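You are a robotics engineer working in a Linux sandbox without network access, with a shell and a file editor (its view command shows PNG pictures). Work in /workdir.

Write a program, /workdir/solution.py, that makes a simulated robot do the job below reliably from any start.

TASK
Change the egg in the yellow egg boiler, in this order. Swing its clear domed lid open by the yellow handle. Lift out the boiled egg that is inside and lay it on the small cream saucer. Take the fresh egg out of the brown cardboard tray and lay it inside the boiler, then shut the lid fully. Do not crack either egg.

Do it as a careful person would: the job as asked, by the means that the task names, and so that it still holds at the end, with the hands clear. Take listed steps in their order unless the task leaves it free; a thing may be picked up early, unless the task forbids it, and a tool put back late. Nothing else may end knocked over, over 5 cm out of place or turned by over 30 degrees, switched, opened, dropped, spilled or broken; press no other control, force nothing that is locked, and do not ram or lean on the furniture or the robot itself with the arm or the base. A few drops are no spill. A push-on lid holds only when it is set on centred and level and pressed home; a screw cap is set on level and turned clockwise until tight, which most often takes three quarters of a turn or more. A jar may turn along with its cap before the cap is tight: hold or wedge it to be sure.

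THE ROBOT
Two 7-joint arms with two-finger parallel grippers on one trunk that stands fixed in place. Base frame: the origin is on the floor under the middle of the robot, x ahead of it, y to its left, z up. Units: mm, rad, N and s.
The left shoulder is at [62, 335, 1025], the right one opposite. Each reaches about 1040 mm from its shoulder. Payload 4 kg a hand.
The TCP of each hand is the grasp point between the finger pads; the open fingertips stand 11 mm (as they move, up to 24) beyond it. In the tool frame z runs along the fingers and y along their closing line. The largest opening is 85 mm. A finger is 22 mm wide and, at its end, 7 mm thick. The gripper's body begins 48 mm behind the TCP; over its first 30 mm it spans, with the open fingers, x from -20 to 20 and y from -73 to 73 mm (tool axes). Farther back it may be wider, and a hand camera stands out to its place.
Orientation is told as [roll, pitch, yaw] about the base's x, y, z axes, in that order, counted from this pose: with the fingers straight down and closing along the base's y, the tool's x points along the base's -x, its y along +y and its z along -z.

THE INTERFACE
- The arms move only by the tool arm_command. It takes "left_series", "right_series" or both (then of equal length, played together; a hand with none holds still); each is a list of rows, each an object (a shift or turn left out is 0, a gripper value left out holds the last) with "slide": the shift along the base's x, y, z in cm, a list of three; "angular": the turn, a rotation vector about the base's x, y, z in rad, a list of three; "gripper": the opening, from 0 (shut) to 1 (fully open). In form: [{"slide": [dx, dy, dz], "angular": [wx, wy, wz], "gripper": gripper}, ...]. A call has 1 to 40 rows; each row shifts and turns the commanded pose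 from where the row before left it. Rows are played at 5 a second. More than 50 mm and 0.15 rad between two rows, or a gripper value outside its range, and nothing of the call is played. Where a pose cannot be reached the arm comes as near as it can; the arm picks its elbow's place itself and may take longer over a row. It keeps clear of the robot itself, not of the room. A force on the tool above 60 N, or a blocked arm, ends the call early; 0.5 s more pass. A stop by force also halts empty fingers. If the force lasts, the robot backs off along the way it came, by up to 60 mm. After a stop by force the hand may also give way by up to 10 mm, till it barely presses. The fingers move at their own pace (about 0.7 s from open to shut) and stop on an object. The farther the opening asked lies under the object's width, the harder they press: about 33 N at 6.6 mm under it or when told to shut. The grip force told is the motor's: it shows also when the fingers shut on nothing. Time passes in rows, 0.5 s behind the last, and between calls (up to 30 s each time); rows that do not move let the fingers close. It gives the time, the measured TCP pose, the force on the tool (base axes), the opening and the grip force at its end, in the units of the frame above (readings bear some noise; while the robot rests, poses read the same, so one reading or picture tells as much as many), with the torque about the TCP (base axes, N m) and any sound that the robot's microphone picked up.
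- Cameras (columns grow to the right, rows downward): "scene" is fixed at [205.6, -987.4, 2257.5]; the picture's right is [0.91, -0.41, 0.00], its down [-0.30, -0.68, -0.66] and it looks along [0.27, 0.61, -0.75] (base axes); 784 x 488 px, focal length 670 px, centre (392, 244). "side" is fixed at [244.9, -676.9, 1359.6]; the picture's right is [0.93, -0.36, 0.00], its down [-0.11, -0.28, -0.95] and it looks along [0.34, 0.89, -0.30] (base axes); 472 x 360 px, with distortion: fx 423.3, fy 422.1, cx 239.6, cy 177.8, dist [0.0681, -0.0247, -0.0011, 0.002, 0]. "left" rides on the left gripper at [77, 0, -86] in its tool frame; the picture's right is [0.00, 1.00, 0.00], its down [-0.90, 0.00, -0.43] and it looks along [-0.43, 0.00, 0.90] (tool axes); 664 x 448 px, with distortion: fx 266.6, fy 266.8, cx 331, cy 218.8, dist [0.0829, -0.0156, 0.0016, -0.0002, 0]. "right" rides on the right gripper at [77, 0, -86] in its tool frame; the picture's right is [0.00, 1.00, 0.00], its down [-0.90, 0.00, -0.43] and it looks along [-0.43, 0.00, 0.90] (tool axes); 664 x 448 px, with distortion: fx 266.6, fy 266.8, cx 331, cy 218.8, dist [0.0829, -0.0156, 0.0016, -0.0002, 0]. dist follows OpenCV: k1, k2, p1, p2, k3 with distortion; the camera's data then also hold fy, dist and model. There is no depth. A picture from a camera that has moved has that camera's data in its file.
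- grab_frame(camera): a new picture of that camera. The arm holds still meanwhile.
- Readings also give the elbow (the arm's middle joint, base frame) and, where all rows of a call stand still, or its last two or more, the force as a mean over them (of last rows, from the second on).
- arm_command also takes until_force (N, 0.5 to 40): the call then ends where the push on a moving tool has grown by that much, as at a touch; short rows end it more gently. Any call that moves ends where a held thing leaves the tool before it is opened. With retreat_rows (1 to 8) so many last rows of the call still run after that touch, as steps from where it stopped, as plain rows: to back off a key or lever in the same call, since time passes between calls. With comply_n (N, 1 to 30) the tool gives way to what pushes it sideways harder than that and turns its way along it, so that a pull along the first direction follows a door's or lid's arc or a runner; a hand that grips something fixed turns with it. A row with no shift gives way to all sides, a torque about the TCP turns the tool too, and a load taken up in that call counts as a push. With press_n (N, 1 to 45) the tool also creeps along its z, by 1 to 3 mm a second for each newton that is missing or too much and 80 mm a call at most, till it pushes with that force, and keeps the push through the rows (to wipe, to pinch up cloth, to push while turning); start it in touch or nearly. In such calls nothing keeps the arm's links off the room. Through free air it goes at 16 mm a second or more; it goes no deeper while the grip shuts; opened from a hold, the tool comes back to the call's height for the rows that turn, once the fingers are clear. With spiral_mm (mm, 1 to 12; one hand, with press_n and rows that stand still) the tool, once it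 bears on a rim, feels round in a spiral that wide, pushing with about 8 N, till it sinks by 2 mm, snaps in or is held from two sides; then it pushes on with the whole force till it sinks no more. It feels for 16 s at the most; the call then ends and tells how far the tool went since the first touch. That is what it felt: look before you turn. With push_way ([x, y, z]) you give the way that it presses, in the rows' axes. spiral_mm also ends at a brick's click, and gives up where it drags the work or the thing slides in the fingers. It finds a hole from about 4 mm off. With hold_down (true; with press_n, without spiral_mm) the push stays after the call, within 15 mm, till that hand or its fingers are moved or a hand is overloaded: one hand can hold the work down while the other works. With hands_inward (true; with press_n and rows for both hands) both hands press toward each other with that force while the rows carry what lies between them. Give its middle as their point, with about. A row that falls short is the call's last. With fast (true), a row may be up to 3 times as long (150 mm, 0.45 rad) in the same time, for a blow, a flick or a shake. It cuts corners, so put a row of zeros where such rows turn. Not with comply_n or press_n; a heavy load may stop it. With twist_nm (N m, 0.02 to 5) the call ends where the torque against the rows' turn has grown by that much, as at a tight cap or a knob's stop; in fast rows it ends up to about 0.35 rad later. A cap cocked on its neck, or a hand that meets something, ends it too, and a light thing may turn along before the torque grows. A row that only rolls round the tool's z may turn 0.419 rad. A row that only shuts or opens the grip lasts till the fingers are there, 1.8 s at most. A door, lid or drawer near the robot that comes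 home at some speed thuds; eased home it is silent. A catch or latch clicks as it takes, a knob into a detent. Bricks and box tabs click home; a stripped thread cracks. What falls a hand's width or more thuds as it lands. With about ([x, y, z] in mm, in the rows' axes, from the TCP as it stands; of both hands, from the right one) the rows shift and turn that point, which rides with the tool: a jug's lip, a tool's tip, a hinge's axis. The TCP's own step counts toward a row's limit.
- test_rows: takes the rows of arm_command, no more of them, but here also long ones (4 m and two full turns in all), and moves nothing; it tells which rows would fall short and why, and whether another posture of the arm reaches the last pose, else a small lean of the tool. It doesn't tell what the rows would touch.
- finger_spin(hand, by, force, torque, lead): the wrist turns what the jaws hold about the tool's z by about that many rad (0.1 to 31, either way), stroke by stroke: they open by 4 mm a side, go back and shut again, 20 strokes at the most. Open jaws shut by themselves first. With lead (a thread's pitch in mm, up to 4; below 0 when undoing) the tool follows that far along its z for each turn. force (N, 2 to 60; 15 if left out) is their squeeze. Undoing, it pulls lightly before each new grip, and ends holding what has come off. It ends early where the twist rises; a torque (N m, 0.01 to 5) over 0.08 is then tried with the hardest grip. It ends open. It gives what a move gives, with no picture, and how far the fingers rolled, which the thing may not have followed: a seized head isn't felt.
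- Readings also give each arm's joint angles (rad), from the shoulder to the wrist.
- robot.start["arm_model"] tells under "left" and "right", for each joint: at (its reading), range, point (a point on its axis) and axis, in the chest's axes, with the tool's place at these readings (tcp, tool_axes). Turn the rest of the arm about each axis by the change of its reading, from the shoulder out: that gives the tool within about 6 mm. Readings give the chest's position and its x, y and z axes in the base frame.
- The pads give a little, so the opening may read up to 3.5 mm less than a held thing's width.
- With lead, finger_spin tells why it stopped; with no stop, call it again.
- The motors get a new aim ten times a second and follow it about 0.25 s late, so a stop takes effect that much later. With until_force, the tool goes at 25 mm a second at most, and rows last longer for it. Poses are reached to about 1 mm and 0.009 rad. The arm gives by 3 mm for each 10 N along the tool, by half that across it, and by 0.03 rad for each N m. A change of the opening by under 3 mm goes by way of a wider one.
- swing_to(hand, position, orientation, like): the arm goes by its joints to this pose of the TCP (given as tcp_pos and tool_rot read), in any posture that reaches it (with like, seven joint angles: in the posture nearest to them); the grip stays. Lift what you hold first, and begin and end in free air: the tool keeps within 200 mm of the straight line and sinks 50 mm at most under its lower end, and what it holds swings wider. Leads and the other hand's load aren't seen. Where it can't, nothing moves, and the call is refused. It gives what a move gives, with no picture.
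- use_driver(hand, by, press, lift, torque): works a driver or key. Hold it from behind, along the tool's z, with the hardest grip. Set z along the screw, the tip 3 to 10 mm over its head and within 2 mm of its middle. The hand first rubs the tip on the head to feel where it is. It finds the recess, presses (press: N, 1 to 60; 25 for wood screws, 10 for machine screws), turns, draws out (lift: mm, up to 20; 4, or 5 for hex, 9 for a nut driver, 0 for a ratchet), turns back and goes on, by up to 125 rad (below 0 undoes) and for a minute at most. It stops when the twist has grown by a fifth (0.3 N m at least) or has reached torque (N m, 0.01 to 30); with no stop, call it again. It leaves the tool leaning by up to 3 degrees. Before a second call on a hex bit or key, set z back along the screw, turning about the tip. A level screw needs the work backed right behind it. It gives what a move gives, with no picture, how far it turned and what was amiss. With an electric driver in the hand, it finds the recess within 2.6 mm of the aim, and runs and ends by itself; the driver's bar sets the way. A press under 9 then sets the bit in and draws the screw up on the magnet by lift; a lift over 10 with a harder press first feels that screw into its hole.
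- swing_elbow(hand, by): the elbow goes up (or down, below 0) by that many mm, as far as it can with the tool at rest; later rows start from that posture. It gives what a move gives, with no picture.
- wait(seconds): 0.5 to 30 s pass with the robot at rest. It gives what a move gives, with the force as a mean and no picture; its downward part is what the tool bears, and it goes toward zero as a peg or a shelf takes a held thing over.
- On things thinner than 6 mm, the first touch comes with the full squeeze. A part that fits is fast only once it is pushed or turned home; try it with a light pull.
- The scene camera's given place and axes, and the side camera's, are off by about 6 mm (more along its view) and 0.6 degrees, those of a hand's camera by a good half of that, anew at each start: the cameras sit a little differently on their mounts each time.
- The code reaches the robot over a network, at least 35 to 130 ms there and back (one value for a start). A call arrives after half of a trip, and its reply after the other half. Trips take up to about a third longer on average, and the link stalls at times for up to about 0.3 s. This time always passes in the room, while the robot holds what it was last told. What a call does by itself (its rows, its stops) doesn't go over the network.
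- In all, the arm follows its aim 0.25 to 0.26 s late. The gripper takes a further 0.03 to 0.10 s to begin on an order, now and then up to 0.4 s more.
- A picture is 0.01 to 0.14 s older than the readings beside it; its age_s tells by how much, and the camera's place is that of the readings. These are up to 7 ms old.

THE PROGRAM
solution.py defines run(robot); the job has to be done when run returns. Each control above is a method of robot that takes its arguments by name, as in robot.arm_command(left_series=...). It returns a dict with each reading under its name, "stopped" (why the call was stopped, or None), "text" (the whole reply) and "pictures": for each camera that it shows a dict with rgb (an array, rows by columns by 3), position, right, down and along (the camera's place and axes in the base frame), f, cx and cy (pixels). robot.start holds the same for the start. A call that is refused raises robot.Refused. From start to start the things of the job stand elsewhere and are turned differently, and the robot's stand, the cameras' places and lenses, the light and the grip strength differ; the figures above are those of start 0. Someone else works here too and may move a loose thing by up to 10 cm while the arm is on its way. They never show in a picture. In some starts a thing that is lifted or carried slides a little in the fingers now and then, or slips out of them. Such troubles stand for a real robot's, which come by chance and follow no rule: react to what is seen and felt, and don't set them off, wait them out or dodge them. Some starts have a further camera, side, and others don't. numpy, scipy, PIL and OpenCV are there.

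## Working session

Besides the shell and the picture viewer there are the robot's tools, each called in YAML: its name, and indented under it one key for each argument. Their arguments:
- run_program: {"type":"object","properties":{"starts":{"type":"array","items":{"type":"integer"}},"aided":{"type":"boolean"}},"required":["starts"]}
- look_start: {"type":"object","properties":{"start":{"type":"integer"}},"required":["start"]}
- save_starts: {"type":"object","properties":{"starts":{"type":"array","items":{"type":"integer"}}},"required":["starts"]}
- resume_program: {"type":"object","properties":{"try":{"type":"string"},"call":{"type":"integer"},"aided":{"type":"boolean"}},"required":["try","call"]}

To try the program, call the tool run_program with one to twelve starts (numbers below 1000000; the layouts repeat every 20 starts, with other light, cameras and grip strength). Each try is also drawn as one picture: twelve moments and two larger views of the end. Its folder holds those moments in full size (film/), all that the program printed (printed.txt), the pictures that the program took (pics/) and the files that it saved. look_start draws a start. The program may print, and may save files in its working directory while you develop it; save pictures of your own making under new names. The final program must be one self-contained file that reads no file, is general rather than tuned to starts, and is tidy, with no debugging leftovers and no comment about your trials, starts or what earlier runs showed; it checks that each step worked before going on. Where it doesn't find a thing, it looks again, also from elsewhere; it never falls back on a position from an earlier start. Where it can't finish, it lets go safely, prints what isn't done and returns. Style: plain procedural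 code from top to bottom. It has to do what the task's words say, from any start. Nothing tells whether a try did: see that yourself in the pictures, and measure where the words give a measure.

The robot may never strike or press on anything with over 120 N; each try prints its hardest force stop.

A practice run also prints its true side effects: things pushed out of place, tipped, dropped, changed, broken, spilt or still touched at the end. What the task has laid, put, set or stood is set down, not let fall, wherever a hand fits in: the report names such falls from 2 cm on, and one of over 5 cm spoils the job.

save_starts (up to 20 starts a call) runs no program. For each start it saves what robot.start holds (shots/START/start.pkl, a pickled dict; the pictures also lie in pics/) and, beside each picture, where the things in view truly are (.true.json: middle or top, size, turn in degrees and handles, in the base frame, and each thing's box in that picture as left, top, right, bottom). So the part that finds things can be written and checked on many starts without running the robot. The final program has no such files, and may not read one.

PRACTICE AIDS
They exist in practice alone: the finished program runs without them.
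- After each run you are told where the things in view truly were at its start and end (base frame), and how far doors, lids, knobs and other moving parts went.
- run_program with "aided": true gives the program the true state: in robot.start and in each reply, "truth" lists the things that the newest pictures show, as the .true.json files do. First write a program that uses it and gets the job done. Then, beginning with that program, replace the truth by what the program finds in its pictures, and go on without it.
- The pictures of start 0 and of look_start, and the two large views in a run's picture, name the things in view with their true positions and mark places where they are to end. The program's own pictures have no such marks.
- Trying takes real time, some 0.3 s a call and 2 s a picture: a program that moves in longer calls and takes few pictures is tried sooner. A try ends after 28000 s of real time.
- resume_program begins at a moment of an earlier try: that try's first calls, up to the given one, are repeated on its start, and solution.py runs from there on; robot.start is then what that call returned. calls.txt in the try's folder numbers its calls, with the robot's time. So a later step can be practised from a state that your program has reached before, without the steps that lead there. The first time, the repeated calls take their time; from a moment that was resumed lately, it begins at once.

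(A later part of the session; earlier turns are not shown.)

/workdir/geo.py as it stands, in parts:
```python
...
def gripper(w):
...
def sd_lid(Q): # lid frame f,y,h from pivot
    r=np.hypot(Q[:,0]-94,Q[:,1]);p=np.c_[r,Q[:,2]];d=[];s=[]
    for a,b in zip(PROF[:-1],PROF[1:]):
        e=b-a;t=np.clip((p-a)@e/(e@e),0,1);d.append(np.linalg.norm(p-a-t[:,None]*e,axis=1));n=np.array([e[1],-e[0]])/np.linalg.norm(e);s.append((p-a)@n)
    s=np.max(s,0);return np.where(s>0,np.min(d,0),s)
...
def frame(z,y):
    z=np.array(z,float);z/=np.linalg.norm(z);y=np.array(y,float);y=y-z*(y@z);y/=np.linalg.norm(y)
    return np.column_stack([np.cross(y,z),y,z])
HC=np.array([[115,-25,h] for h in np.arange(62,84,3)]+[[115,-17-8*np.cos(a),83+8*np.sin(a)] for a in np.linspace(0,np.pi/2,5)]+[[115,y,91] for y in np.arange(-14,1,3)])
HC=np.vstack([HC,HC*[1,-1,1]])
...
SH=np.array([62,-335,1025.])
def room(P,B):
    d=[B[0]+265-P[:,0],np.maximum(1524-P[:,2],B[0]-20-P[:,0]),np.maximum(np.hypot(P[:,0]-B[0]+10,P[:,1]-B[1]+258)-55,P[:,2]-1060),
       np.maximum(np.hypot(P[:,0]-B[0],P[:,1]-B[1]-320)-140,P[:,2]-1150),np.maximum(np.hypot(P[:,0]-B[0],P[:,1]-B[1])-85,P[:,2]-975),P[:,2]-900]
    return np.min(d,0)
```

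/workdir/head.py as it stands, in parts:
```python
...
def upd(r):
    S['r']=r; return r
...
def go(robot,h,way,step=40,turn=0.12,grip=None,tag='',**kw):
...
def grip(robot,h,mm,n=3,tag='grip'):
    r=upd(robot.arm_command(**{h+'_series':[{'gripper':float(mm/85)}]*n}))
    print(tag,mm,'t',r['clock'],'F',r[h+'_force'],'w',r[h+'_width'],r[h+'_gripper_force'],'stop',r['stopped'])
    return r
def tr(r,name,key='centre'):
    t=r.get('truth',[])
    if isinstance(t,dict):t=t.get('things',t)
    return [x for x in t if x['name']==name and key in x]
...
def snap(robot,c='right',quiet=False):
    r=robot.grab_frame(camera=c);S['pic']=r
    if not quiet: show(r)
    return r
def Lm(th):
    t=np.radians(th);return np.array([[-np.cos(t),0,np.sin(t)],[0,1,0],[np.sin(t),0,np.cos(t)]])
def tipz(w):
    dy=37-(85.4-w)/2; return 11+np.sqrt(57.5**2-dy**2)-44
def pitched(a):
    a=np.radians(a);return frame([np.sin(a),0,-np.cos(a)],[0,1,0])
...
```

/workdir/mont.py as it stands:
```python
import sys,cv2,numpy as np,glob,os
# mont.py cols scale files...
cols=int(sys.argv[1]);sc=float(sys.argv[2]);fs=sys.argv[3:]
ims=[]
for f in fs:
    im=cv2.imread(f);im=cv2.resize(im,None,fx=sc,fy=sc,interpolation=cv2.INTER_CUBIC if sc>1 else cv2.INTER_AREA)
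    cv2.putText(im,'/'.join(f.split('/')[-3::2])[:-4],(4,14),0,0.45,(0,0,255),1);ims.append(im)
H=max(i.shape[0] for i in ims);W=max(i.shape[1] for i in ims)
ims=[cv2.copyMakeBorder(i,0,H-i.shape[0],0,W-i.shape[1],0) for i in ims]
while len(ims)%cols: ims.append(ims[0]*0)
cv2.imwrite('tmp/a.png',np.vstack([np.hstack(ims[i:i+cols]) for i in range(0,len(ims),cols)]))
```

run_program:
  starts: [4]
  aided: true

```text
start 4: the program ran to its end; ended at 22 s after 23 calls; force stops 0; side effects: none; picture: runs/004_start4/film.png
truly, at the start (base frame, mm): egg boiler lid middle [683.0, -10.0, 1058.0], turned to 22.7 degrees (shut 0.0, open 100.0); egg middle [715.0, -9.0, 984.0], turned 85.0 degrees; saucer top [408.0, 222.0, 905.0], turned -155.0 degrees; egg middle [389.0, -93.0, 924.0], turned -20.0 degrees; egg boiler top [660.0, -10.0, 945.0], turned -90.0 degrees; egg tray middle [420.0, -130.0, 915.0], turned 90.0 degrees; saucer middle [408.0, 222.0, 911.0], turned -155.0 degrees; pressure cooker switch middle [513.0, 310.0, 935.0], turned to -0.0 degrees (shut 0.0, open 40.0); pressure cooker lid middle [659.0, 310.0, 1105.0], turned to -0.0 degrees (shut 0.0, open 98.0); milk jug middle [429.0, -380.0, 968.0], turned -180.0 degrees; egg boiler switch middle [549.0, -10.0, 915.0], turned to -0.0 degrees (shut 0.0, open 40.0); pressure cooker lock middle [690.0, 310.0, 1136.0], turned to 0.0 degrees (shut 0.0, open 90.0); frother jug middle [650.0, -268.0, 1000.0], turned -120.0 degrees; milk frother switch middle [569.0, -272.0, 915.0], turned to -0.0 degrees (shut 0.0, open 40.0); pressure cooker middle [659.0, 310.0, 995.0], turned -90.0 degrees; egg boiler middle [659.0, -10.0, 938.0], turned -90.0 degrees
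truly, at the end (base frame, mm): egg boiler lid middle [690.0, -11.0, 1062.0], turned to 25.6 degrees (shut 0.0, open 100.0); egg middle [718.0, -11.0, 984.0], turned 81.0 degrees; saucer top [408.0, 222.0, 905.0], turned -155.0 degrees; egg middle [389.0, -93.0, 924.0], turned -20.0 degrees; egg boiler top [663.0, -10.0, 945.0], turned -93.0 degrees; egg boiler middle [662.0, -10.0, 938.0], turned -93.0 degrees; egg boiler switch middle [552.0, -5.0, 915.0], turned to -0.0 degrees (shut 0.0, open 40.0); frother jug middle [650.0, -268.0, 1000.0], turned -120.0 degrees; egg boiler socket switch middle [931.0, -10.0, 1106.0], turned to 40.0 degrees (shut 0.0, open 40.0); egg boiler plug middle [936.0, -10.0, 1070.0], turned -90.0 degrees; pressure cooker lock middle [690.0, 310.0, 1136.0], turned to 0.0 degrees (shut 0.0, open 90.0); pressure cooker lid middle [659.0, 310.0, 1105.0], turned to -0.0 degrees (shut 0.0, open 98.0); egg boiler cord middle [869.0, -12.0, 938.0]; milk frother middle [651.0, -250.0, 924.0], turned -90.0 degrees; rice cup middle [420.0, 510.0, 948.0], turned 90.0 degrees; egg tray middle [420.0, -130.0, 915.0], turned 90.0 degrees
truly, parts that move: egg boiler lid turns from 0 (shut) to 100 (open) degrees: 22.7 at the start, 22.4 to 25.6 on the way, 25.6 at the end; pressure cooker switch turns from 0 (shut) to 40 (open) degrees: -0 at the start, -0 to -0 on the way, -0 at the end; pressure cooker lid turns from 0 (shut) to 98 (open) degrees: -0 at the start, -0 to -0 on the way, -0 at the end; egg boiler switch turns from 0 (shut) to 40 (open) degrees: -0 at the start, -0 to -0 on the way, -0 at the end; pressure cooker lock turns from 0 (shut) to 90 (open) degrees: 0 at the start, 0 to 0 on the way, 0 at the end; milk frother switch turns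 from 0 (shut) to 40 (open) degrees: -0 at the start, -0 to -0 on the way, -0 at the end; egg boiler socket switch turns from 0 (shut) to 40 (open) degrees: 40 at the start, 40 to 40 on the way, 40 at the end; milk frother socket switch turns from 0 (shut) to 40 (open) degrees: 40 at the start, 40 to 40 on the way, 40 at the end
 t 1.8 pos [ 299.1  350.9 1235.6] err [-0.9  0.9  0.6] rot err 0.001 F [0.3, -0.5, 0.1] T [0.02, 0.01, -0.02] w 85.2 0.1 stop None []
 t 4.1 pos [ 624.9   -9.2 1155.4] err [-0.1  0.8 -1.4] rot err 0.005 F [-0.3, -0.2, 0.3] T [0.0, 0.02, 0.06] w 85.3 0.1 stop None []
   egg [715.0, -9.0, 984.0] 85.0 21
   egg [389.0, -93.0, 924.0] -20.0 96
   lid 22.7 [[683.0, -10.0, 1108.0]]
 t 5.7 pos [ 675.9  -11.4 1110.6] err [-0.5 -1.4  1.3] rot err 0.006 F [0.2, 0.0, 0.1] T [0.0, 0.0, -0.03] w 85.3 0.1 stop None []
   egg [715.0, -9.0, 984.0] 85.0 21
   egg [389.0, -93.0, 924.0] -20.0 96
   lid 22.7 [[683.0, -10.0, 1108.0]]
grip 58 t 7.2 F [-0.7, 2.2, -0.8] w 58.8 1.7 stop None
   egg [715.0, -9.0, 984.0] 84.0 21
   egg [389.0, -93.0, 924.0] -20.0 96
   lid 22.4 [[683.0, -10.0, 1108.0]]
 t 8.6 pos [ 705.5  -11.5 1122. ] err [ 0.5 -1.5 -0.3] rot err 0.005 F [1.1, -0.3, 0.2] T [0.01, -0.02, 0.0] w 58.3 0.1 stop None []
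   egg [718.0, -11.0, 984.0] 81.0 22
   egg [389.0, -93.0, 924.0] -20.0 96
   lid 25.6 [[693.0, -11.0, 1112.0]]
 t 10.1 pos [ 729.2   -8.9 1128.7] err [-0.5  1.1  0.7] rot err 0.005 F [-0.1, 0.1, 0.1] T [0.01, -0.03, 0.0] w 58.3 0.0 stop None []
   egg [718.0, -11.0, 984.0] 81.0 22
   egg [389.0, -93.0, 924.0] -20.0 96
   lid 25.6 [[693.0, -11.0, 1112.0]]
 t 11.7 pos [ 763.6  -10.2 1128.9] err [ 0.8 -0.2 -0.3] rot err 0.005 F [-0.7, -0.1, -0.3] T [-0.02, 0.01, 0.03] w 58.3 0.1 stop None []
   egg [718.0, -11.0, 984.0] 81.0 22
   egg [389.0, -93.0, 924.0] -20.0 96
   lid 25.6 [[693.0, -11.0, 1112.0]]
   egg [718.0, -11.0, 984.0] 81.0 22
   egg [389.0, -93.0, 924.0] -20.0 96
   lid 25.6 [[693.0, -11.0, 1112.0]]
grip 85 t 13.2 F [0.2, 0.1, 1.0] w 85.3 0.1 stop None
   egg [718.0, -11.0, 984.0] 81.0 22
   egg [389.0, -93.0, 924.0] -20.0 96
   lid 25.6 [[693.0, -11.0, 1112.0]]
 t 14.8 pos [ 721.1  -10.1 1186.6] err [-0.6 -0.1  0.8] rot err 0.006 F [0.5, 0.2, -0.2] T [-0.03, 0.02, 0.01] w 85.3 0.0 stop None []
   egg [718.0, -11.0, 984.0] 81.0 22
   egg [389.0, -93.0, 924.0] -20.0 96
   lid 25.6 [[693.0, -11.0, 1112.0]]
   egg [718.0, -11.0, 984.0] 81.0 22
   egg [389.0, -93.0, 924.0] -20.0 96
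   lid 25.6 [[693.0, -11.0, 1112.0]]
grip 0 t 20.3 F [0.5, 0.3, 0.1] w 0.1 33.3 stop None
 t 22.1 pos [ 621.3  -10.7 1176.6] err [-0.1 -0.4  0.7] rot err 0.007 F [-0.9, 1.0, 0.5] T [0.02, 0.02, -0.03] w 0.1 33.9 stop None []
   egg [718.0, -11.0, 984.0] 81.0 22
   egg [389.0, -93.0, 924.0] -20.0 96
   lid 25.6 [[693.0, -11.0, 1112.0]]
```

```bash
cd /workdir; ls runs/004_start4/pics/*.png | tr '\n' ' '; python3 mont.py 2 1 $(ls runs/004_start4/pics/*right.png | sed -n 3,4p) $(ls runs/004_start4/pics/*scene.png | sed -n '2p;4p')
```

```text
runs/004_start4/pics/000_left.png runs/004_start4/pics/000_right.png runs/004_start4/pics/000_scene.png runs/004_start4/pics/000_side.png runs/004_start4/pics/003_right.png runs/004_start4/pics/006_right.png runs/004_start4/pics/008_right.png runs/004_start4/pics/010_scene.png runs/004_start4/pics/012_scene.png runs/004_start4/pics/014_scene.png runs/004_start4/pics/015_right.png runs/004_start4/pics/017_scene.png runs/004_start4/pics/021_scene.png runs/004_start4/pics/022_right.png runs/004_start4/pics/025_scene.png 
```

View /workdir/tmp/a.png

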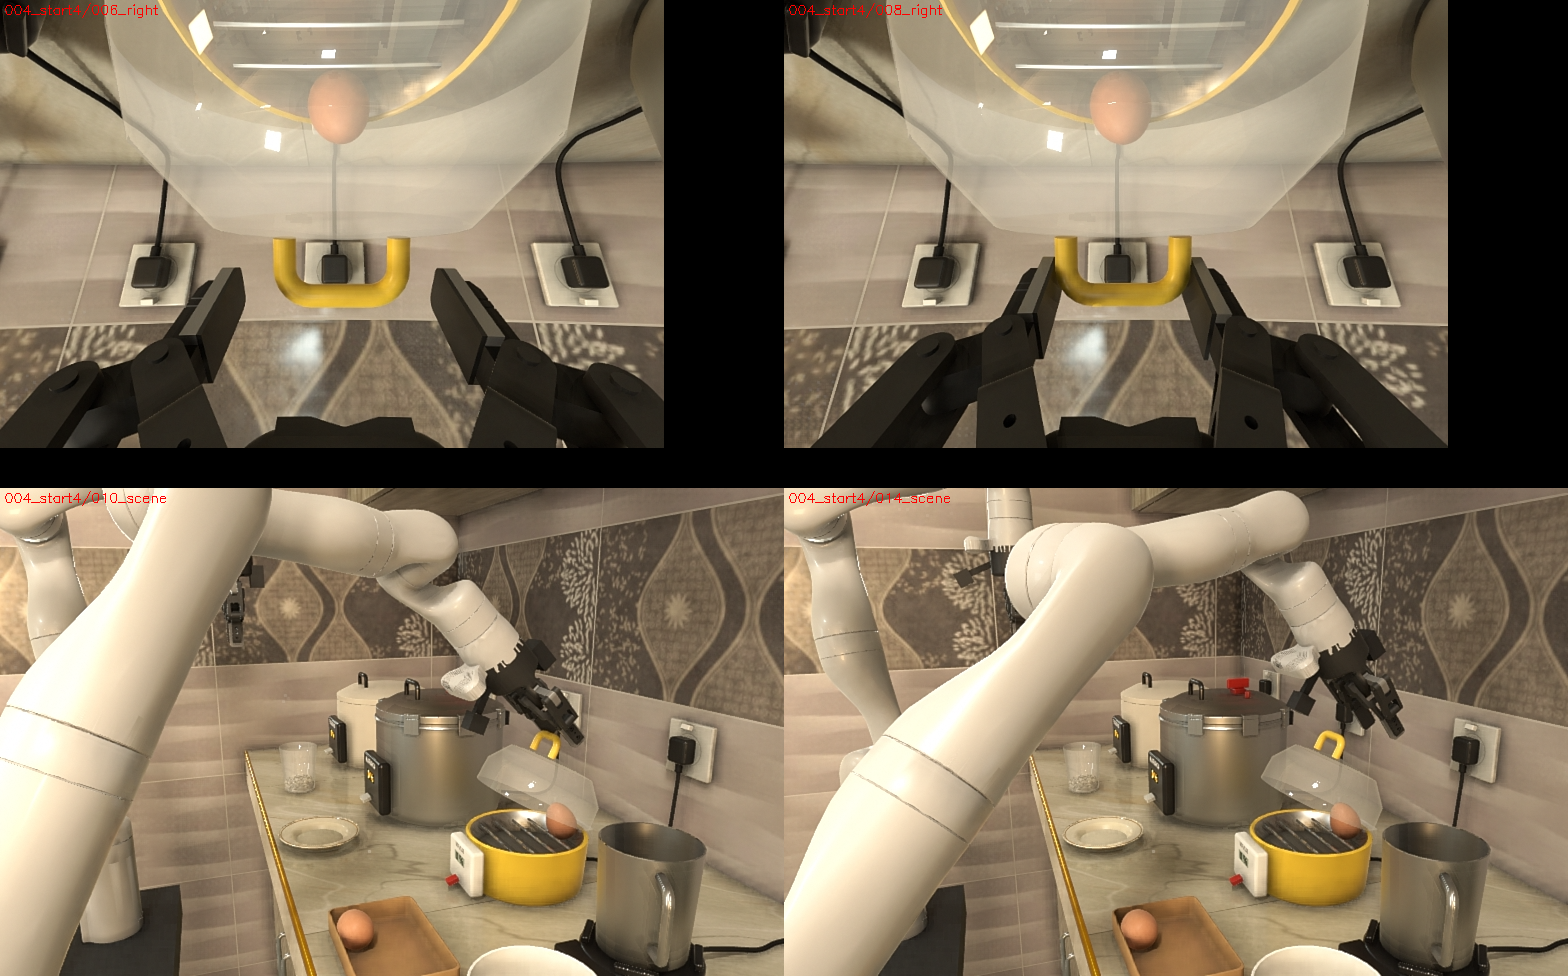

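```bash
cd /workdir; cat >> head.py <<'E'
def state(robot,c='right'):
    r=robot.grab_frame(camera=c)
    print('    lid',[(x['now'],x['pivot'],x['axis']) for x in tr(r,'egg boiler lid')],'eggs',[(x['centre'],x['yaw'],x['tilt']) for x in tr(r,'egg')])
    return r
E
cat head.py > solution.py; cat >> solution.py <<'E'
def run(robot):
    r=upd(robot.start)
    lid=tr(r,'egg boiler lid')[0];piv=np.array(lid['pivot']);th0=lid['now']
    h='right'
    go(robot,'left',[([300,350,1235],pitched(0))])
    def hp(th,beta,back=0):
        R=pitched(-(th+beta));return piv+Lm(th)@np.array([115,0,81])-R[:,2]*(tipz(61)-14+back),R
    go(robot,h,[hp(th0,-85,70)])
    go(robot,h,[hp(th0,-85)],step=15)
    grip(robot,h,50);state(robot)
    for a in (28,34,40,46,52):
        go(robot,h,[hp(a,-85)],step=8);state(robot)
    grip(robot,h,85);state(robot,'scene')
    upd(robot.wait(seconds=3));state(robot)
E
```

```text
(no output)
```

run_program:
  starts: [4]
  aided: true

```text
start 4: the program ran to its end; ended at 18 s after 19 calls; force stops 0; side effects: none; picture: runs/005_start4/film.png
truly, at the start (base frame, mm): egg boiler lid middle [683.0, -10.0, 1058.0], turned to 22.7 degrees (shut 0.0, open 100.0); egg middle [715.0, -9.0, 984.0], turned 85.0 degrees; saucer top [408.0, 222.0, 905.0], turned -155.0 degrees; egg middle [389.0, -93.0, 924.0], turned -20.0 degrees; egg boiler top [660.0, -10.0, 945.0], turned -90.0 degrees; egg tray middle [420.0, -130.0, 915.0], turned 90.0 degrees; saucer middle [408.0, 222.0, 911.0], turned -155.0 degrees; pressure cooker switch middle [513.0, 310.0, 935.0], turned to -0.0 degrees (shut 0.0, open 40.0); pressure cooker lid middle [659.0, 310.0, 1105.0], turned to -0.0 degrees (shut 0.0, open 98.0); milk jug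 middle [429.0, -380.0, 968.0], turned -180.0 degrees; egg boiler switch middle [549.0, -10.0, 915.0], turned to -0.0 degrees (shut 0.0, open 40.0); pressure cooker lock middle [690.0, 310.0, 1136.0], turned to 0.0 degrees (shut 0.0, open 90.0); frother jug middle [650.0, -268.0, 1000.0], turned -120.0 degrees; milk frother switch middle [569.0, -272.0, 915.0], turned to -0.0 degrees (shut 0.0, open 40.0); pressure cooker middle [659.0, 310.0, 995.0], turned -90.0 degrees; egg boiler middle [659.0, -10.0, 938.0], turned -90.0 degrees
truly, at the end (base frame, mm): egg boiler lid middle [732.0, -9.0, 1083.0], turned to 52.5 degrees (shut 0.0, open 100.0); egg middle [716.0, -8.0, 984.0], turned 85.0 degrees; saucer top [408.0, 222.0, 905.0], turned -155.0 degrees; egg middle [389.0, -93.0, 924.0], turned -20.0 degrees; egg boiler top [661.0, -10.0, 945.0], turned -90.0 degrees; egg boiler socket switch middle [931.0, -10.0, 1106.0], turned to 40.0 degrees (shut 0.0, open 40.0); egg boiler plug middle [936.0, -10.0, 1070.0], turned -90.0 degrees; egg boiler middle [660.0, -10.0, 938.0], turned -90.0 degrees; egg boiler cord middle [868.0, -10.0, 938.0]; egg boiler switch middle [550.0, -10.0, 915.0], turned to -0.0 degrees (shut 0.0, open 40.0); frother jug middle [650.0, -268.0, 1000.0], turned -120.0 degrees; milk frother socket switch middle [931.0, -250.0, 1106.0], turned to 40.0 degrees (shut 0.0, open 40.0); milk frother plug middle [936.0, -250.0, 1070.0], turned -90.0 degrees; pressure cooker lock middle [690.0, 310.0, 1136.0], turned to 0.0 degrees (shut 0.0, open 90.0); milk frother cord middle [859.0, -250.0, 936.0]; milk frother middle [651.0, -250.0, 924.0], turned -90.0 degrees
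truly, parts that move: egg boiler lid turns from 0 (shut) to 100 (open) degrees: 22.7 at the start, 22.7 to 52.8 on the way, 52.5 at the end; pressure cooker switch turns from 0 (shut) to 40 (open) degrees: -0 at the start, -0 to -0 on the way, -0 at the end; pressure cooker lid turns from 0 (shut) to 98 (open) degrees: -0 at the start, -0 to -0 on the way, -0 at the end; egg boiler switch turns from 0 (shut) to 40 (open) degrees: -0 at the start, -0 to -0 on the way, -0 at the end; pressure cooker lock turns from 0 (shut) to 90 (open) degrees: 0 at the start, 0 to 0 on the way, 0 at the end; milk frother switch turns from 0 (shut) to 40 (open) degrees: -0 at the start, -0 to -0 on the way, -0 at the end; egg boiler socket switch turns from 0 (shut) to 40 (open) degrees: 40 at the start, 40 to 40 on the way, 40 at the end; milk frother socket switch turns from 0 (shut) to 40 (open) degrees: 40 at the start, 40 to 40 on the way, 40 at the end
 t 1.9 pos [ 299.2  350.9 1235.6] err [-0.8  0.9  0.6] rot err 0.001 F [0.3, -0.6, 0.1] T [0.03, 0.02, -0.02] w 85.2 0.1 stop None []
 t 4.5 pos [ 612.8  -11.3 1133.6] err [-0.1 -1.3 -0.3] rot err 0.005 F [-0.4, 0.1, 1.2] T [-0.01, -0.01, 0.02] w 85.3 0.0 stop None []
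 t 6.0 pos [ 675.6   -8.9 1101.2] err [ 0.8  1.1 -0.2] rot err 0.004 F [0.3, 0.1, 0.2] T [0.0, 0.01, -0.04] w 85.3 0.1 stop None []
grip 50 t 7.6 F [-1.1, -2.5, -0.4] w 59.2 42.2 stop None
    lid [(22.8, [754.0, -10.0, 980.0], [0.0, 1.0, 0.0])] eggs [([715.0, -9.0, 984.0], 85.0, 21), ([389.0, -93.0, 924.0], -20.0, 96)]
 t 8.7 pos [ 686.4   -9.6 1107.7] err [ 0.   0.4 -0.5] rot err 0.006 F [-2.5, -2.0, 0.6] T [-0.12, 0.15, 0.05] w 59.2 42.2 stop None []
    lid [(27.9, [754.0, -9.0, 980.0], [0.0, 1.0, 0.0])] eggs [([715.0, -8.0, 984.0], 85.0, 21), ([389.0, -93.0, 924.0], -20.0, 96)]
 t 9.7 pos [ 699.7   -9.2 1114. ] err [-0.5  0.8 -0.5] rot err 0.003 F [-1.0, -1.8, -1.3] T [0.03, 0.12, 0.09] w 59.2 41.7 stop None []
    lid [(33.9, [754.0, -9.0, 980.0], [0.0, 1.0, 0.0])] eggs [([715.0, -8.0, 984.0], 85.0, 21), ([389.0, -93.0, 924.0], -20.0, 96)]
 t 10.8 pos [ 715.    -9.5 1119.4] err [ 0.5  0.5 -0. ] rot err 0.007 F [-0.9, -0.9, -3.1] T [0.07, 0.11, 0.08] w 59.2 42.1 stop None []
    lid [(40.3, [754.0, -9.0, 980.0], [-0.01, 1.0, 0.0])] eggs [([715.0, -8.0, 984.0], 85.0, 21), ([389.0, -93.0, 924.0], -20.0, 96)]
 t 11.9 pos [ 728.6  -10.8 1123.9] err [-0.7 -0.8  1.1] rot err 0.007 F [-0.1, -0.1, -4.0] T [-0.1, 0.13, -0.03] w 59.2 41.9 stop None []
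    lid [(46.7, [754.0, -11.0, 982.0], [0.0, 1.0, 0.0])] eggs [([715.0, -9.0, 986.0], 84.0, 22), ([389.0, -93.0, 924.0], -20.0, 96)]
 t 13.0 pos [ 745.1   -9.1 1125.3] err [0.7 0.9 0.7] rot err 0.003 F [-0.4, -0.3, -2.4] T [-0.03, 0.18, 0.04] w 59.2 42.5 stop None []
    lid [(52.7, [754.0, -9.0, 981.0], [0.0, 1.0, 0.0])] eggs [([715.0, -8.0, 985.0], 85.0, 21), ([389.0, -93.0, 924.0], -20.0, 96)]
grip 85 t 14.6 F [-1.2, 0.2, -1.2] w 85.0 0.0 stop None
    lid [(52.5, [755.0, -9.0, 980.0], [-0.01, 1.0, 0.0])] eggs [([716.0, -8.0, 984.0], 85.0, 21), ([389.0, -93.0, 924.0], -20.0, 96)]
    lid [(52.5, [755.0, -9.0, 980.0], [-0.01, 1.0, 0.0])] eggs [([716.0, -8.0, 984.0], 85.0, 21), ([389.0, -93.0, 924.0], -20.0, 96)]
```

```bash
cd /workdir; cat > opt3.py <<'E'
from geo import *
import sys
from scipy.optimize import differential_evolution as de
np.set_printoptions(precision=2,suppress=True,linewidth=200)
# fork: the handle corner lies between the pads; fixed pose relative to the handle at lid angle th
G={w:[x[::2] if i else x for i,x in enumerate(gripper(w))] for w in(0,14,20,26,34)}
def boxsd(Q,c,h):
    q=np.abs(Q-c)-h;o=np.maximum(q,0);return np.linalg.norm(o,axis=1)+np.minimum(q.max(1),0),o*np.sign(Q-c)
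def mk(x,B,th,w,flip):
    az,el,roll=np.radians(x[:3]);u=np.array([-np.cos(el)*np.cos(az),-np.cos(el)*np.sin(az),np.sin(el)]);L=Lm(th);piv=np.array([B[0]+94,B[1],980])
    R=frame(-u,np.cross(u,L[:,2])*flip)@Rot.from_euler('z',roll*flip).as_matrix()
    tip=piv+L@np.array([115,x[3],x[4]])
    return tip-R[:,2]*tipz(w),R,u,L,piv
PERT=[np.array(v) for v in([0,0,0],[0,3,0],[0,-3,0],[0,0,3],[0,0,-3])]
def ev(x,B,th,w,flip,full=False):
    p,R,u,L,piv=mk(x,B,th,w,flip)
    s=1 if R[:,1]@L[:,0]>0 else -1
    if w==0: c=np.array([0,0,tipz(w)-18.75]);h=np.array([11,7.4,18.75])
    else: c=np.array([0,s*(w/2+3.7),tipz(w)-18.75]);h=np.array([11,3.7,18.75])
    fs=np.arange(40,-12,-1.5);eff=[];ff=[]
    for d in PERT:
        Q=((HC[:17,None]-fs[None,:,None]*np.array([1,0,0])-d)@L.T+piv-p)@R
        D,N=boxsd(Q.reshape(-1,3),c,h);D=D.reshape(17,-1)-5.5;m=D.min(0);k=np.nonzero(m<0)[0]
        if not len(k): return 100+m.min()
        k=k[0];j=D[:,k].argmin();n=N.reshape(17,-1,3)[j,k];n=(R@n)@L/(np.linalg.norm(n)+1e-9)
        eff.append((-n[0]*HC[j,2]+n[2]*115)/146);ff.append(fs[k])
    p=p+L[:,0]*ff[0]
    P=np.vstack(G[w])@R.T+p;Q=(P-piv)@L
    c1=sd_lid(Q).min();c2=room(P,B).min();reach=np.linalg.norm(p+309.5*u-SH)
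    c3=9
    if w: 
        c3=boxsd((HC@L.T+piv-p)@R,c*[1,-1,1],h)[0].min()-5.5
    if full: return c1,c2,reach,c3,min(eff),ff[0]
    return -min(c1,c2-25)+max(0,reach-726)+max(0,2-c3)*2+max(0,0.42-min(eff))*60+max(0,15-x[1])
if __name__=='__main__':
  for B in([710,-10],):
   for th in(80,90):
    for w in(0,20,34):
      for flip in(1,-1):
        r=de(ev,[(40,95),(10,50),(-50,50),(-30,5),(75,110)],args=(B,th,w,flip),maxiter=30,popsize=8,seed=0,polish=False)
        o=ev(r.x,B,th,w,flip,True)
        print(B,th,w,flip,r.x.round(),'clr %.1f room %.0f reach %.0f other %.1f eff %.2f f %.1f'%o,mk(r.x,B,th,w,flip)[1][:,0],flush=True)
E
time python3 opt3.py
```

```text
[710, -10] 80 0 1 [ 61.  29.  -7. -22.  95.] clr 15.7 room 74 reach 723 other 9.0 eff 0.49 f 14.5 [-0.87  0.19 -0.46]
[710, -10] 80 0 -1 [ 66.  22.   8. -23.  95.] clr 16.4 room 53 reach 725 other 9.0 eff 0.42 f 14.5 [ 0.88 -0.2   0.42]
[710, -10] 80 20 1 [ 65.  24.  -8. -27. 100.] clr 14.4 room 45 reach 726 other 8.6 eff 0.43 f -0.5 [-0.88  0.2  -0.43]
[710, -10] 80 20 -1 [ 65.  25.  -0. -29.  99.] clr 15.4 room 48 reach 726 other 8.9 eff 0.42 f -2.0 [ 0.91 -0.27  0.32]
[710, -10] 80 34 1 [ 68.  20.   1. -30.  98.] clr 14.1 room 41 reach 726 other 22.0 eff 0.54 f -9.5 [-0.92  0.28 -0.27]
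[710, -10] 80 34 -1 [ 62.  29.   1. -30. 100.] clr 13.2 room 50 reach 725 other 20.1 eff 0.46 f -6.5 [ 0.9  -0.26  0.36]
[710, -10] 90 0 1 [ 62.  22.  -7. -22.  97.] clr 8.7 room 57 reach 726 other 9.0 eff 0.49 f 14.5 [-0.89  0.34 -0.29]
[710, -10] 90 0 -1 [ 64.  19.  16. -24.  94.] clr 10.2 room 36 reach 724 other 9.0 eff 0.44 f 16.0 [ 0.88 -0.28  0.39]
[710, -10] 90 20 1 [ 63.  20. -10. -29. 100.] clr 9.0 room 35 reach 724 other 9.3 eff 0.46 f -0.5 [-0.89  0.32 -0.31]
[710, -10] 90 20 -1 [ 63.  21.   1. -30.  98.] clr 8.7 room 35 reach 723 other 8.8 eff 0.47 f -2.0 [ 0.9  -0.38  0.19]
[710, -10] 90 34 1 [ 65.  16.  -1. -30.  99.] clr 8.9 room 34 reach 721 other 22.5 eff 0.45 f -9.5 [-0.91  0.38 -0.15]
[710, -10] 90 34 -1 [ 63.  20.   0. -29.  99.] clr 7.8 room 33 reach 723 other 22.2 eff 0.48 f -9.5 [ 0.91 -0.39  0.16]
real	0m17.561s
user	0m17.506s
sys	0m0.100s
```

```bash
cd /workdir; cat > opt4.py <<'E'
from geo import *
np.set_printoptions(precision=2,suppress=True,linewidth=200)
def fork(B,th,az,el,ty,thh,w,roll=0):
    az,el=np.radians([az,el]);u=np.array([-np.cos(el)*np.cos(az),-np.cos(el)*np.sin(az),np.sin(el)]);L=Lm(th);piv=np.array([B[0]+94,B[1],980])
    R=frame(-u,np.cross(u,L[:,2]))@Rot.from_euler('z',np.radians(roll)).as_matrix()
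    return piv+L@np.array([115,ty,thh])-R[:,2]*tipz(w),R,u,L,piv
if __name__=='__main__':
  for B in([710,-10],[710,40],[660,-10],[610,-10]):
   for th in(45,60,75,85,92):
    o=[]
    for el in(12,18,24,30):
        for az in range(75,30,-1):
            p,R,u,L,piv=fork(B,th,az,el,-20,93,16)
            if np.linalg.norm(p+309.5*u-SH)<728:break
        G=[X@R.T+p for X in gripper(16)]
        o.append('el%d az%d [%s] room %.0f |'%(el,az,' '.join('%.0f'%sd_lid((X-piv)@L).min() for X in G),room(np.vstack(G),B).min()))
    print(B,th,*o)
E
python3 opt4.py
```

```text
[710, -10] 45 el12 az75 [21 14 40] room 9 | el18 az75 [22 18 48] room 29 | el24 az75 [22 22 56] room 49 | el30 az75 [22 26 62] room 58 |
[710, -10] 60 el12 az75 [18 11 32] room 20 | el18 az75 [20 14 39] room 37 | el24 az75 [22 17 45] room 57 | el30 az72 [22 18 48] room 70 |
[710, -10] 75 el12 az73 [14 6 24] room 26 | el18 az71 [14 6 26] room 38 | el24 az68 [14 7 26] room 55 | el30 az64 [14 7 26] room 72 |
[710, -10] 85 el12 az70 [11 2 21] room 29 | el18 az67 [10 1 21] room 42 | el24 az64 [9 0 21] room 55 | el30 az60 [8 -0 22] room 65 |
[710, -10] 92 el12 az67 [8 -1 18] room 40 | el18 az65 [8 -2 17] room 42 | el24 az62 [7 -3 16] room 57 | el30 az58 [5 -4 14] room 64 |
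[710, 40] 45 el12 az75 [21 14 40] room 9 | el18 az75 [22 18 48] room 29 | el24 az75 [22 22 56] room 49 | el30 az75 [22 26 62] room 58 |
[710, 40] 60 el12 az75 [18 11 32] room 20 | el18 az75 [20 14 39] room 37 | el24 az74 [22 16 44] room 56 | el30 az71 [22 18 47] room 69 |
[710, 40] 75 el12 az73 [14 6 24] room 26 | el18 az71 [14 6 26] room 38 | el24 az68 [14 7 26] room 55 | el30 az63 [14 7 26] room 71 |
[710, 40] 85 el12 az69 [10 1 20] room 30 | el18 az67 [10 1 21] room 42 | el24 az64 [9 0 21] room 55 | el30 az59 [8 -1 21] room 64 |
[710, 40] 92 el12 az67 [8 -1 18] room 40 | el18 az64 [7 -2 16] room 44 | el24 az61 [6 -3 14] room 56 | el30 az56 [5 -4 11] room 64 |
[660, -10] 45 el12 az75 [21 14 40] room 9 | el18 az75 [22 18 48] room 29 | el24 az75 [22 22 56] room 49 | el30 az75 [22 26 62] room 58 |
[660, -10] 60 el12 az75 [18 11 32] room 20 | el18 az75 [20 14 39] room 37 | el24 az75 [22 17 45] room 57 | el30 az75 [22 20 51] room 71 |
[660, -10] 75 el12 az75 [15 7 26] room 26 | el18 az75 [17 9 29] room 40 | el24 az75 [18 11 33] room 59 | el30 az75 [19 13 37] room 78 |
[660, -10] 85 el12 az75 [14 5 23] room 27 | el18 az75 [14 6 25] room 43 | el24 az75 [15 8 27] room 57 | el30 az71 [14 7 26] room 65 |
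[660, -10] 92 el12 az75 [13 4 22] room 36 | el18 az75 [13 4 23] room 46 | el24 az72 [11 3 23] room 51 | el30 az69 [10 2 23] room 54 |
[610, -10] 45 el12 az75 [21 14 40] room 9 | el18 az75 [22 18 48] room 29 | el24 az75 [22 22 56] room 49 | el30 az75 [22 26 62] room 58 |
[610, -10] 60 el12 az75 [18 11 32] room 20 | el18 az75 [20 14 39] room 37 | el24 az75 [22 17 45] room 57 | el30 az75 [22 20 51] room 71 |
[610, -10] 75 el12 az75 [15 7 26] room 26 | el18 az75 [17 9 29] room 40 | el24 az75 [18 11 33] room 59 | el30 az75 [19 13 37] room 78 |
[610, -10] 85 el12 az75 [14 5 23] room 27 | el18 az75 [14 6 25] room 43 | el24 az75 [15 8 27] room 57 | el30 az75 [16 9 29] room 57 |
[610, -10] 92 el12 az75 [13 4 22] room 36 | el18 az75 [13 4 23] room 46 | el24 az75 [13 5 24] room 45 | el30 az75 [14 6 26] room 43 |
```

```bash
cd /workdir; cat >> head.py <<'E'
SH={'right':np.array([62,-335,1025.]),'left':np.array([62,335,1025.])}
def lidframe(r):
    lid=tr(r,'egg boiler lid')[0];piv=np.array(lid['pivot']);piv[2]=980
    b=tr(r,'egg boiler','top')
    ax=lid['axis'];yaw=np.arctan2(-ax[0],ax[1])
    return piv,Rot.from_euler('z',yaw).as_matrix(),lid['now']
def across(piv,Y,th,beta,back=0):
    R=Y@pitched(-(th+beta));return piv+Y@Lm(th)@np.array([115,0,81])-R[:,2]*(tipz(61)-14+back),R
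def fork(piv,Y,th,back=0,el=24,ty=-20,hh=95,w=16,reach=727):
    L=Y@Lm(th);e=np.radians(el)
    for az in np.radians(np.arange(74,30,-0.5)):
        u=np.array([-np.cos(e)*np.cos(az),-np.cos(e)*np.sin(az),np.sin(e)])
        p=piv+L@np.array([115,ty,hh])+u*tipz(w)
        if np.linalg.norm(p+309.5*u-SH['right'])<reach:break
    return p+u*back,frame(-u,np.cross(u,L[:,2]))
E
cat head.py > solution.py; cat >> solution.py <<'E'
def run(robot):
    r=upd(robot.start)
    piv,Y,th0=lidframe(r)
    h='right'
    go(robot,'left',[([300,350,1235],pitched(0))])
    go(robot,h,[across(piv,Y,th0,-85,70)])
    go(robot,h,[across(piv,Y,th0,-85)],step=15)
    grip(robot,h,54)
    go(robot,h,[across(piv,Y,a,-85) for a in np.linspace(th0,47,12)[1:]],step=8)
    grip(robot,h,75)
    go(robot,h,[across(piv,Y,47,-85,60)],step=15)
    piv,Y,th=lidframe(state(robot))
    p,R=fork(piv,Y,th,60)
    r=go(robot,h,[(p+[-20,0,50],R),(p,R)],grip=34/85);print(r['right_joint angles'],r['right_elbow']);state(robot)
    go(robot,h,[fork(piv,Y,th)],step=12);state(robot);snap(robot,'scene',True)
    grip(robot,h,16)
    for a in (55,65,75,82,88,92):
        r=go(robot,h,[fork(piv,Y,t) for t in np.linspace(th,a,5)[1:]],step=8);th=a;print(r['right_joint angles'],r['right_elbow']);print(robot.wait(seconds=1)['right_force']);state(robot)
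    snap(robot,'scene',True);snap(robot,'side',True)
    for a in (85,75,65,55,45):
        r=go(robot,h,[fork(piv,Y,t) for t in np.linspace(th,a,5)[1:]],step=8);th=a;print(robot.wait(seconds=1)['right_force']);state(robot)
E
```

```text
(no output)
```

run_program:
  starts: [5]
  aided: true

```text
start 5: the program ran to its end; ended at 54 s after 49 calls; force stops 0; side effects: milk jug was pushed out of place; milk jug is still touched; picture: runs/006_start5/film.png
truly, at the start (base frame, mm): egg boiler lid middle [733.0, -10.0, 1058.0], turned to 22.7 degrees (shut 0.0, open 100.0); egg middle [765.0, -8.0, 984.0], turned 85.0 degrees; saucer top [461.0, 124.0, 905.0], turned -30.0 degrees; egg middle [439.0, -92.0, 924.0], turned -20.0 degrees; egg boiler top [710.0, -10.0, 945.0], turned -90.0 degrees; saucer middle [461.0, 124.0, 911.0], turned -30.0 degrees; egg tray middle [470.0, -130.0, 915.0], turned 90.0 degrees; pressure cooker switch middle [563.0, 310.0, 935.0], turned to -0.0 degrees (shut 0.0, open 40.0); milk jug middle [479.0, -380.0, 968.0], turned -180.0 degrees; pressure cooker lid middle [709.0, 310.0, 1105.0], turned to -0.0 degrees (shut 0.0, open 98.0); egg boiler switch middle [599.0, -10.0, 915.0], turned to -0.0 degrees (shut 0.0, open 40.0); pressure cooker lock middle [740.0, 310.0, 1136.0], turned to 0.0 degrees (shut 0.0, open 90.0)
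truly, at the end (base frame, mm): egg boiler lid middle [773.0, -11.0, 1080.0], turned to 46.6 degrees (shut 0.0, open 100.0); egg middle [766.0, -10.0, 984.0], turned 85.0 degrees; saucer top [461.0, 124.0, 905.0], turned -30.0 degrees; egg middle [439.0, -92.0, 924.0], turned -20.0 degrees; egg boiler top [711.0, -11.0, 945.0], turned -90.0 degrees; egg boiler socket switch middle [981.0, -10.0, 1106.0], turned to 40.0 degrees (shut 0.0, open 40.0); egg boiler plug middle [986.0, -10.0, 1070.0], turned -90.0 degrees; egg boiler cord middle [918.0, -10.0, 938.0]; egg boiler middle [710.0, -11.0, 938.0], turned -90.0 degrees; frother jug middle [700.0, -268.0, 1000.0], turned -120.0 degrees; milk frother cord middle [909.0, -250.0, 936.0]; egg boiler switch middle [600.0, -10.0, 915.0], turned to -0.0 degrees (shut 0.0, open 40.0); milk frother middle [701.0, -250.0, 924.0], turned -90.0 degrees; milk frother switch middle [619.0, -272.0, 915.0], turned to -0.0 degrees (shut 0.0, open 40.0); pressure cooker lock middle [740.0, 310.0, 1136.0], turned to 0.0 degrees (shut 0.0, open 90.0); rice cup middle [470.0, 510.0, 948.0], turned 90.0 degrees
truly, parts that move: egg boiler lid turns from 0 (shut) to 100 (open) degrees: 22.7 at the start, 22.3 to 46.6 on the way, 46.6 at the end; pressure cooker switch turns from 0 (shut) to 40 (open) degrees: -0 at the start, -0 to -0 on the way, -0 at the end; pressure cooker lid turns from 0 (shut) to 98 (open) degrees: -0 at the start, -0 to -0 on the way, -0 at the end; egg boiler switch turns from 0 (shut) to 40 (open) degrees: -0 at the start, -0 to -0 on the way, -0 at the end; pressure cooker lock turns from 0 (shut) to 90 (open) degrees: 0 at the start, 0 to 0 on the way, 0 at the end; egg boiler socket switch turns from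 0 (shut) to 40 (open) degrees: 40 at the start, 40 to 40 on the way, 40 at the end; milk frother switch turns from 0 (shut) to 40 (open) degrees: -0 at the start, -0 to -0 on the way, -0 at the end; milk frother socket switch turns from 0 (shut) to 40 (open) degrees: 40 at the start, 40 to 40 on the way, 40 at the end
2 pos [ 874.1  -52.4 1115.9] err [ 0.5 -1.2 -1.1] rot err 0.004 F [-0.3, -0.6, -0.1] T [0.03, 0.0, 0.03] w 16.1 0.1 stop None []
[-0.012, 1.384, -2.546, 0.298, 1.585, 1.257, 2.789] [472.1, -351.0, 1106.5]
[-0.3, -0.1, -0.2]
    lid [(46.6, [805.0, -11.0, 980.0], [0.0, 1.0, 0.0])] eggs [([766.0, -10.0, 984.0], 85.0, 21), ([439.0, -92.0, 924.0], -20.0, 96)]
 t 35.2 pos [ 885.5  -50.6 1109.3] err [-0.3  0.3  1.1] rot err 0.005 F [-0.8, 0.2, 0.1] T [-0.05, 0.02, 0.0] w 16.1 0.0 stop None []
[0.003, 1.382, -2.532, 0.26, 1.583, 1.222, 2.721] [473.9, -346.2, 1109.4]
[0.1, -0.2, -0.1]
    lid [(46.6, [805.0, -11.0, 980.0], [0.0, 1.0, 0.0])] eggs [([766.0, -10.0, 984.0], 85.0, 21), ([439.0, -92.0, 924.0], -20.0, 96)]
 t 38.2 pos [ 894.4  -50.7 1101. ] err [ 1.1 -0.1 -0.6] rot err 0.003 F [-1.1, 0.6, 0.1] T [0.01, -0.01, 0.0] w 16.1 0.0 stop None []
[0.007, 1.391, -2.512, 0.264, 1.588, 1.19, 2.646] [475.4, -343.8, 1102.2]
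[-0.6, 0.2, 0.0]
    lid [(46.6, [805.0, -11.0, 980.0], [0.0, 1.0, 0.0])] eggs [([766.0, -10.0, 984.0], 85.0, 21), ([439.0, -92.0, 924.0], -20.0, 96)]
 t 41.3 pos [ 879.1  -50.7 1112.3] err [-0.7  0.4 -0.5] rot err 0.004 F [0.6, 0.2, 0.0] T [0.0, 0.01, -0.02] w 16.1 0.1 stop None []
[-0.4, 0.6, -0.1]
    lid [(46.6, [805.0, -11.0, 980.0], [0.0, 1.0, 0.0])] eggs [([766.0, -10.0, 984.0], 85.0, 21), ([439.0, -92.0, 924.0], -20.0, 96)]
 t 44.3 pos [ 859.5  -51.2 1126.6] err [1.1 0.4 1. ] rot err 0.003 F [-0.5, 0.2, 0.8] T [0.0, 0.02, 0.0] w 16.1 0.0 stop None []
[0.1, 0.5, 0.4]
    lid [(46.6, [805.0, -11.0, 980.0], [0.0, 1.0, 0.0])] eggs [([766.0, -10.0, 984.0], 85.0, 21), ([439.0, -92.0, 924.0], -20.0, 96)]
 t 47.3 pos [ 834.4  -53.1 1132.7] err [-1.2 -0.9 -1.6] rot err 0.004 F [0.3, 0.2, 0.2] T [0.01, 0.0, 0.02] w 16.1 0.1 stop None []
[-0.5, -0.3, -0.6]
    lid [(46.6, [805.0, -11.0, 980.0], [0.0, 1.0, 0.0])] eggs [([766.0, -10.0, 984.0], 85.0, 21), ([439.0, -92.0, 924.0], -20.0, 96)]
 t 50.0 pos [ 827.9  -52.2 1135.6] err [17.2  0.3 -3. ] rot err 0.118 F [0.2, -0.4, -1.5] T [-0.01, -0.02, 0.0] w 16.1 0.0 stop None []
[0.1, 1.1, 0.5]
    lid [(46.6, [805.0, -11.0, 980.0], [0.0, 1.0, 0.0])] eggs [([766.0, -10.0, 984.0], 85.0, 21), ([439.0, -92.0, 924.0], -20.0, 96)]
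 t 52.7 pos [ 809.2  -52.  1143.2] err [24.5  0.5  4.8] rot err 0.162 F [-0.9, 0.5, -0.1] T [-0.01, 0.06, -0.02] w 16.1 0.0 stop None []
[0.0, -0.4, 0.7]
    lid [(46.6, [805.0, -11.0, 980.0], [0.0, 1.0, 0.0])] eggs [([766.0, -10.0, 984.0], 85.0, 21), ([439.0, -92.0, 924.0], -20.0, 96)]
```

```bash
cd /workdir; d=$(ls -d runs/* | tail -1); head -30 $d/printed.txt | cut -c1-220; ls $d/pics/*.png | xargs -n1 basename | tr '\n' ' '
```

```text
 t 1.8 pos [ 300.8  351.1 1234. ] err [ 0.8  1.1 -1. ] rot err 0.003 F [0.2, -0.3, 1.0] T [0.01, -0.03, 0.02] w 84.9 0.0 stop None []
 t 4.4 pos [ 662.    -9.6 1135. ] err [-0.9  0.4  1.1] rot err 0.006 F [0.2, -0.2, 0.0] T [-0.01, -0.01, -0.01] w 85.1 0.0 stop None []
 t 6.0 pos [ 726.   -10.2 1100.8] err [ 1.2 -0.2 -0.6] rot err 0.006 F [-0.2, -0.1, 0.1] T [0.02, -0.01, 0.01] w 85.1 0.0 stop None []
grip 54 t 7.5 F [-0.3, 1.3, 0.1] w 59.3 12.0 stop None
 t 10.3 pos [ 782.5  -11.  1122.2] err [ 0.7 -1.  -1. ] rot err 0.003 F [-0.8, -1.8, -1.3] T [0.07, 0.05, 0.09] w 59.3 12.5 stop None []
grip 75 t 11.7 F [0.0, 0.2, 0.1] w 75.6 0.0 stop None
 t 13.2 pos [ 745.3   -9.4 1170.6] err [0.4 0.6 0.1] rot err 0.001 F [0.0, 0.0, 0.3] T [-0.01, -0.01, -0.03] w 75.6 0.1 stop None []
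    lid [(46.6, [805.0, -11.0, 980.0], [0.0, 1.0, 0.0])] eggs [([766.0, -10.0, 984.0], 85.0, 21), ([439.0, -92.0, 924.0], -20.0, 96)]
 t 17.2 pos [ 768.7 -110.9 1180.2] err [-5.  -5.7 17. ] rot err 0.016 F [-0.1, 0.0, -0.2] T [0.0, -0.02, 0.01] w 34.0 0.1 stop None []
[-0.182, 1.436, -2.716, 0.712, 1.602, 1.534, 3.065] [466.4, -422.6, 1085.0]
    lid [(46.6, [805.0, -11.0, 980.0], [0.0, 1.0, 0.0])] eggs [([766.0, -10.0, 984.0], 85.0, 21), ([439.0, -92.0, 924.0], -20.0, 96)]
 t 18.4 pos [ 769.5 -104.3 1184.1] err [-19.4 -51.8  45.3] rot err 0.032 F [-0.3, -1.0, 1.3] T [-0.14, 0.03, 0.04] w 34.0 0.0 stop stopped in row 3 (right hand): the arm was blocked (upper arm on something outside); the 
    lid [(46.6, [805.0, -11.0, 980.0], [0.0, 1.0, 0.0])] eggs [([766.0, -10.0, 984.0], 85.0, 21), ([439.0, -92.0, 924.0], -20.0, 96)]
grip 16 t 19.9 F [-0.6, 0.8, 0.0] w 16.1 0.0 stop None
 t 21.4 pos [ 777.7  -85.7 1175.2] err [-33.  -33.2  36.6] rot err 0.133 F [-0.2, 0.8, 0.7] T [-0.04, 0.04, -0.05] w 16.1 0.1 stop None []
[-0.155, 1.435, -2.66, 0.7, 1.585, 1.475, 3.058] [469.0, -412.0, 1087.0]
[0.3, -0.4, -0.3]
    lid [(46.6, [805.0, -11.0, 980.0], [0.0, 1.0, 0.0])] eggs [([766.0, -10.0, 984.0], 85.0, 21), ([439.0, -92.0, 924.0], -20.0, 96)]
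 t 24.9 pos [ 804.   -69.8 1145.7] err [-31.6 -17.6  11.4] rot err 0.167 F [0.0, -0.5, 0.3] T [-0.03, 0.0, -0.04] w 16.1 0.1 stop None []
[-0.082, 1.436, -2.719, 0.55, 1.662, 1.468, 3.06] [474.2, -381.9, 1082.8]
[-0.6, 0.1, -1.0]
    lid [(46.6, [805.0, -11.0, 980.0], [0.0, 1.0, 0.0])] eggs [([766.0, -10.0, 984.0], 85.0, 21), ([439.0, -92.0, 924.0], -20.0, 96)]
 t 28.9 pos [ 858.2  -47.  1114.6] err [ -0.2   4.6 -11. ] rot err 0.019 F [-0.1, 0.0, 0.0] T [-0.02, 0.0, -0.01] w 16.1 0.0 stop None []
[-0.005, 1.377, -2.574, 0.276, 1.578, 1.314, 2.908] [471.5, -348.5, 1110.1]
[-0.3, 0.0, -0.8]
    lid [(46.6, [805.0, -11.0, 980.0], [0.0, 1.0, 0.0])] eggs [([766.0, -10.0, 984.0], 85.0, 21), ([439.0, -92.0, 924.0], -20.0, 96)]
 t 32.2 pos [ 874.1  -52.4 1115.9] err [ 0.5 -1.2 -1.1] rot err 0.004 F [-0.3, -0.6, -0.1] T [0.03, 0.0, 0.03] w 16.1 0.1 stop None []
[-0.012, 1.384, -2.546, 0.298, 1.585, 1.257, 2.789] [472.1, -351.0, 1106.5]
[-0.3, -0.1, -0.2]
    lid [(46.6, [805.0, -11.0, 980.0], [0.0, 1.0, 0.0])] eggs [([766.0, -10.0, 984.0], 85.0, 21), ([439.0, -92.0, 924.0], -20.0, 96)]
000_left.png 000_right.png 000_scene.png 000_side.png 010_right.png 013_right.png 015_right.png 016_scene.png 020_right.png 024_right.png 028_right.png 031_right.png 035_right.png 038_right.png 039_scene.png 040_side.png 043_right.png 047_right.png 050_right.png 054_right.png 057_right.png 
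```

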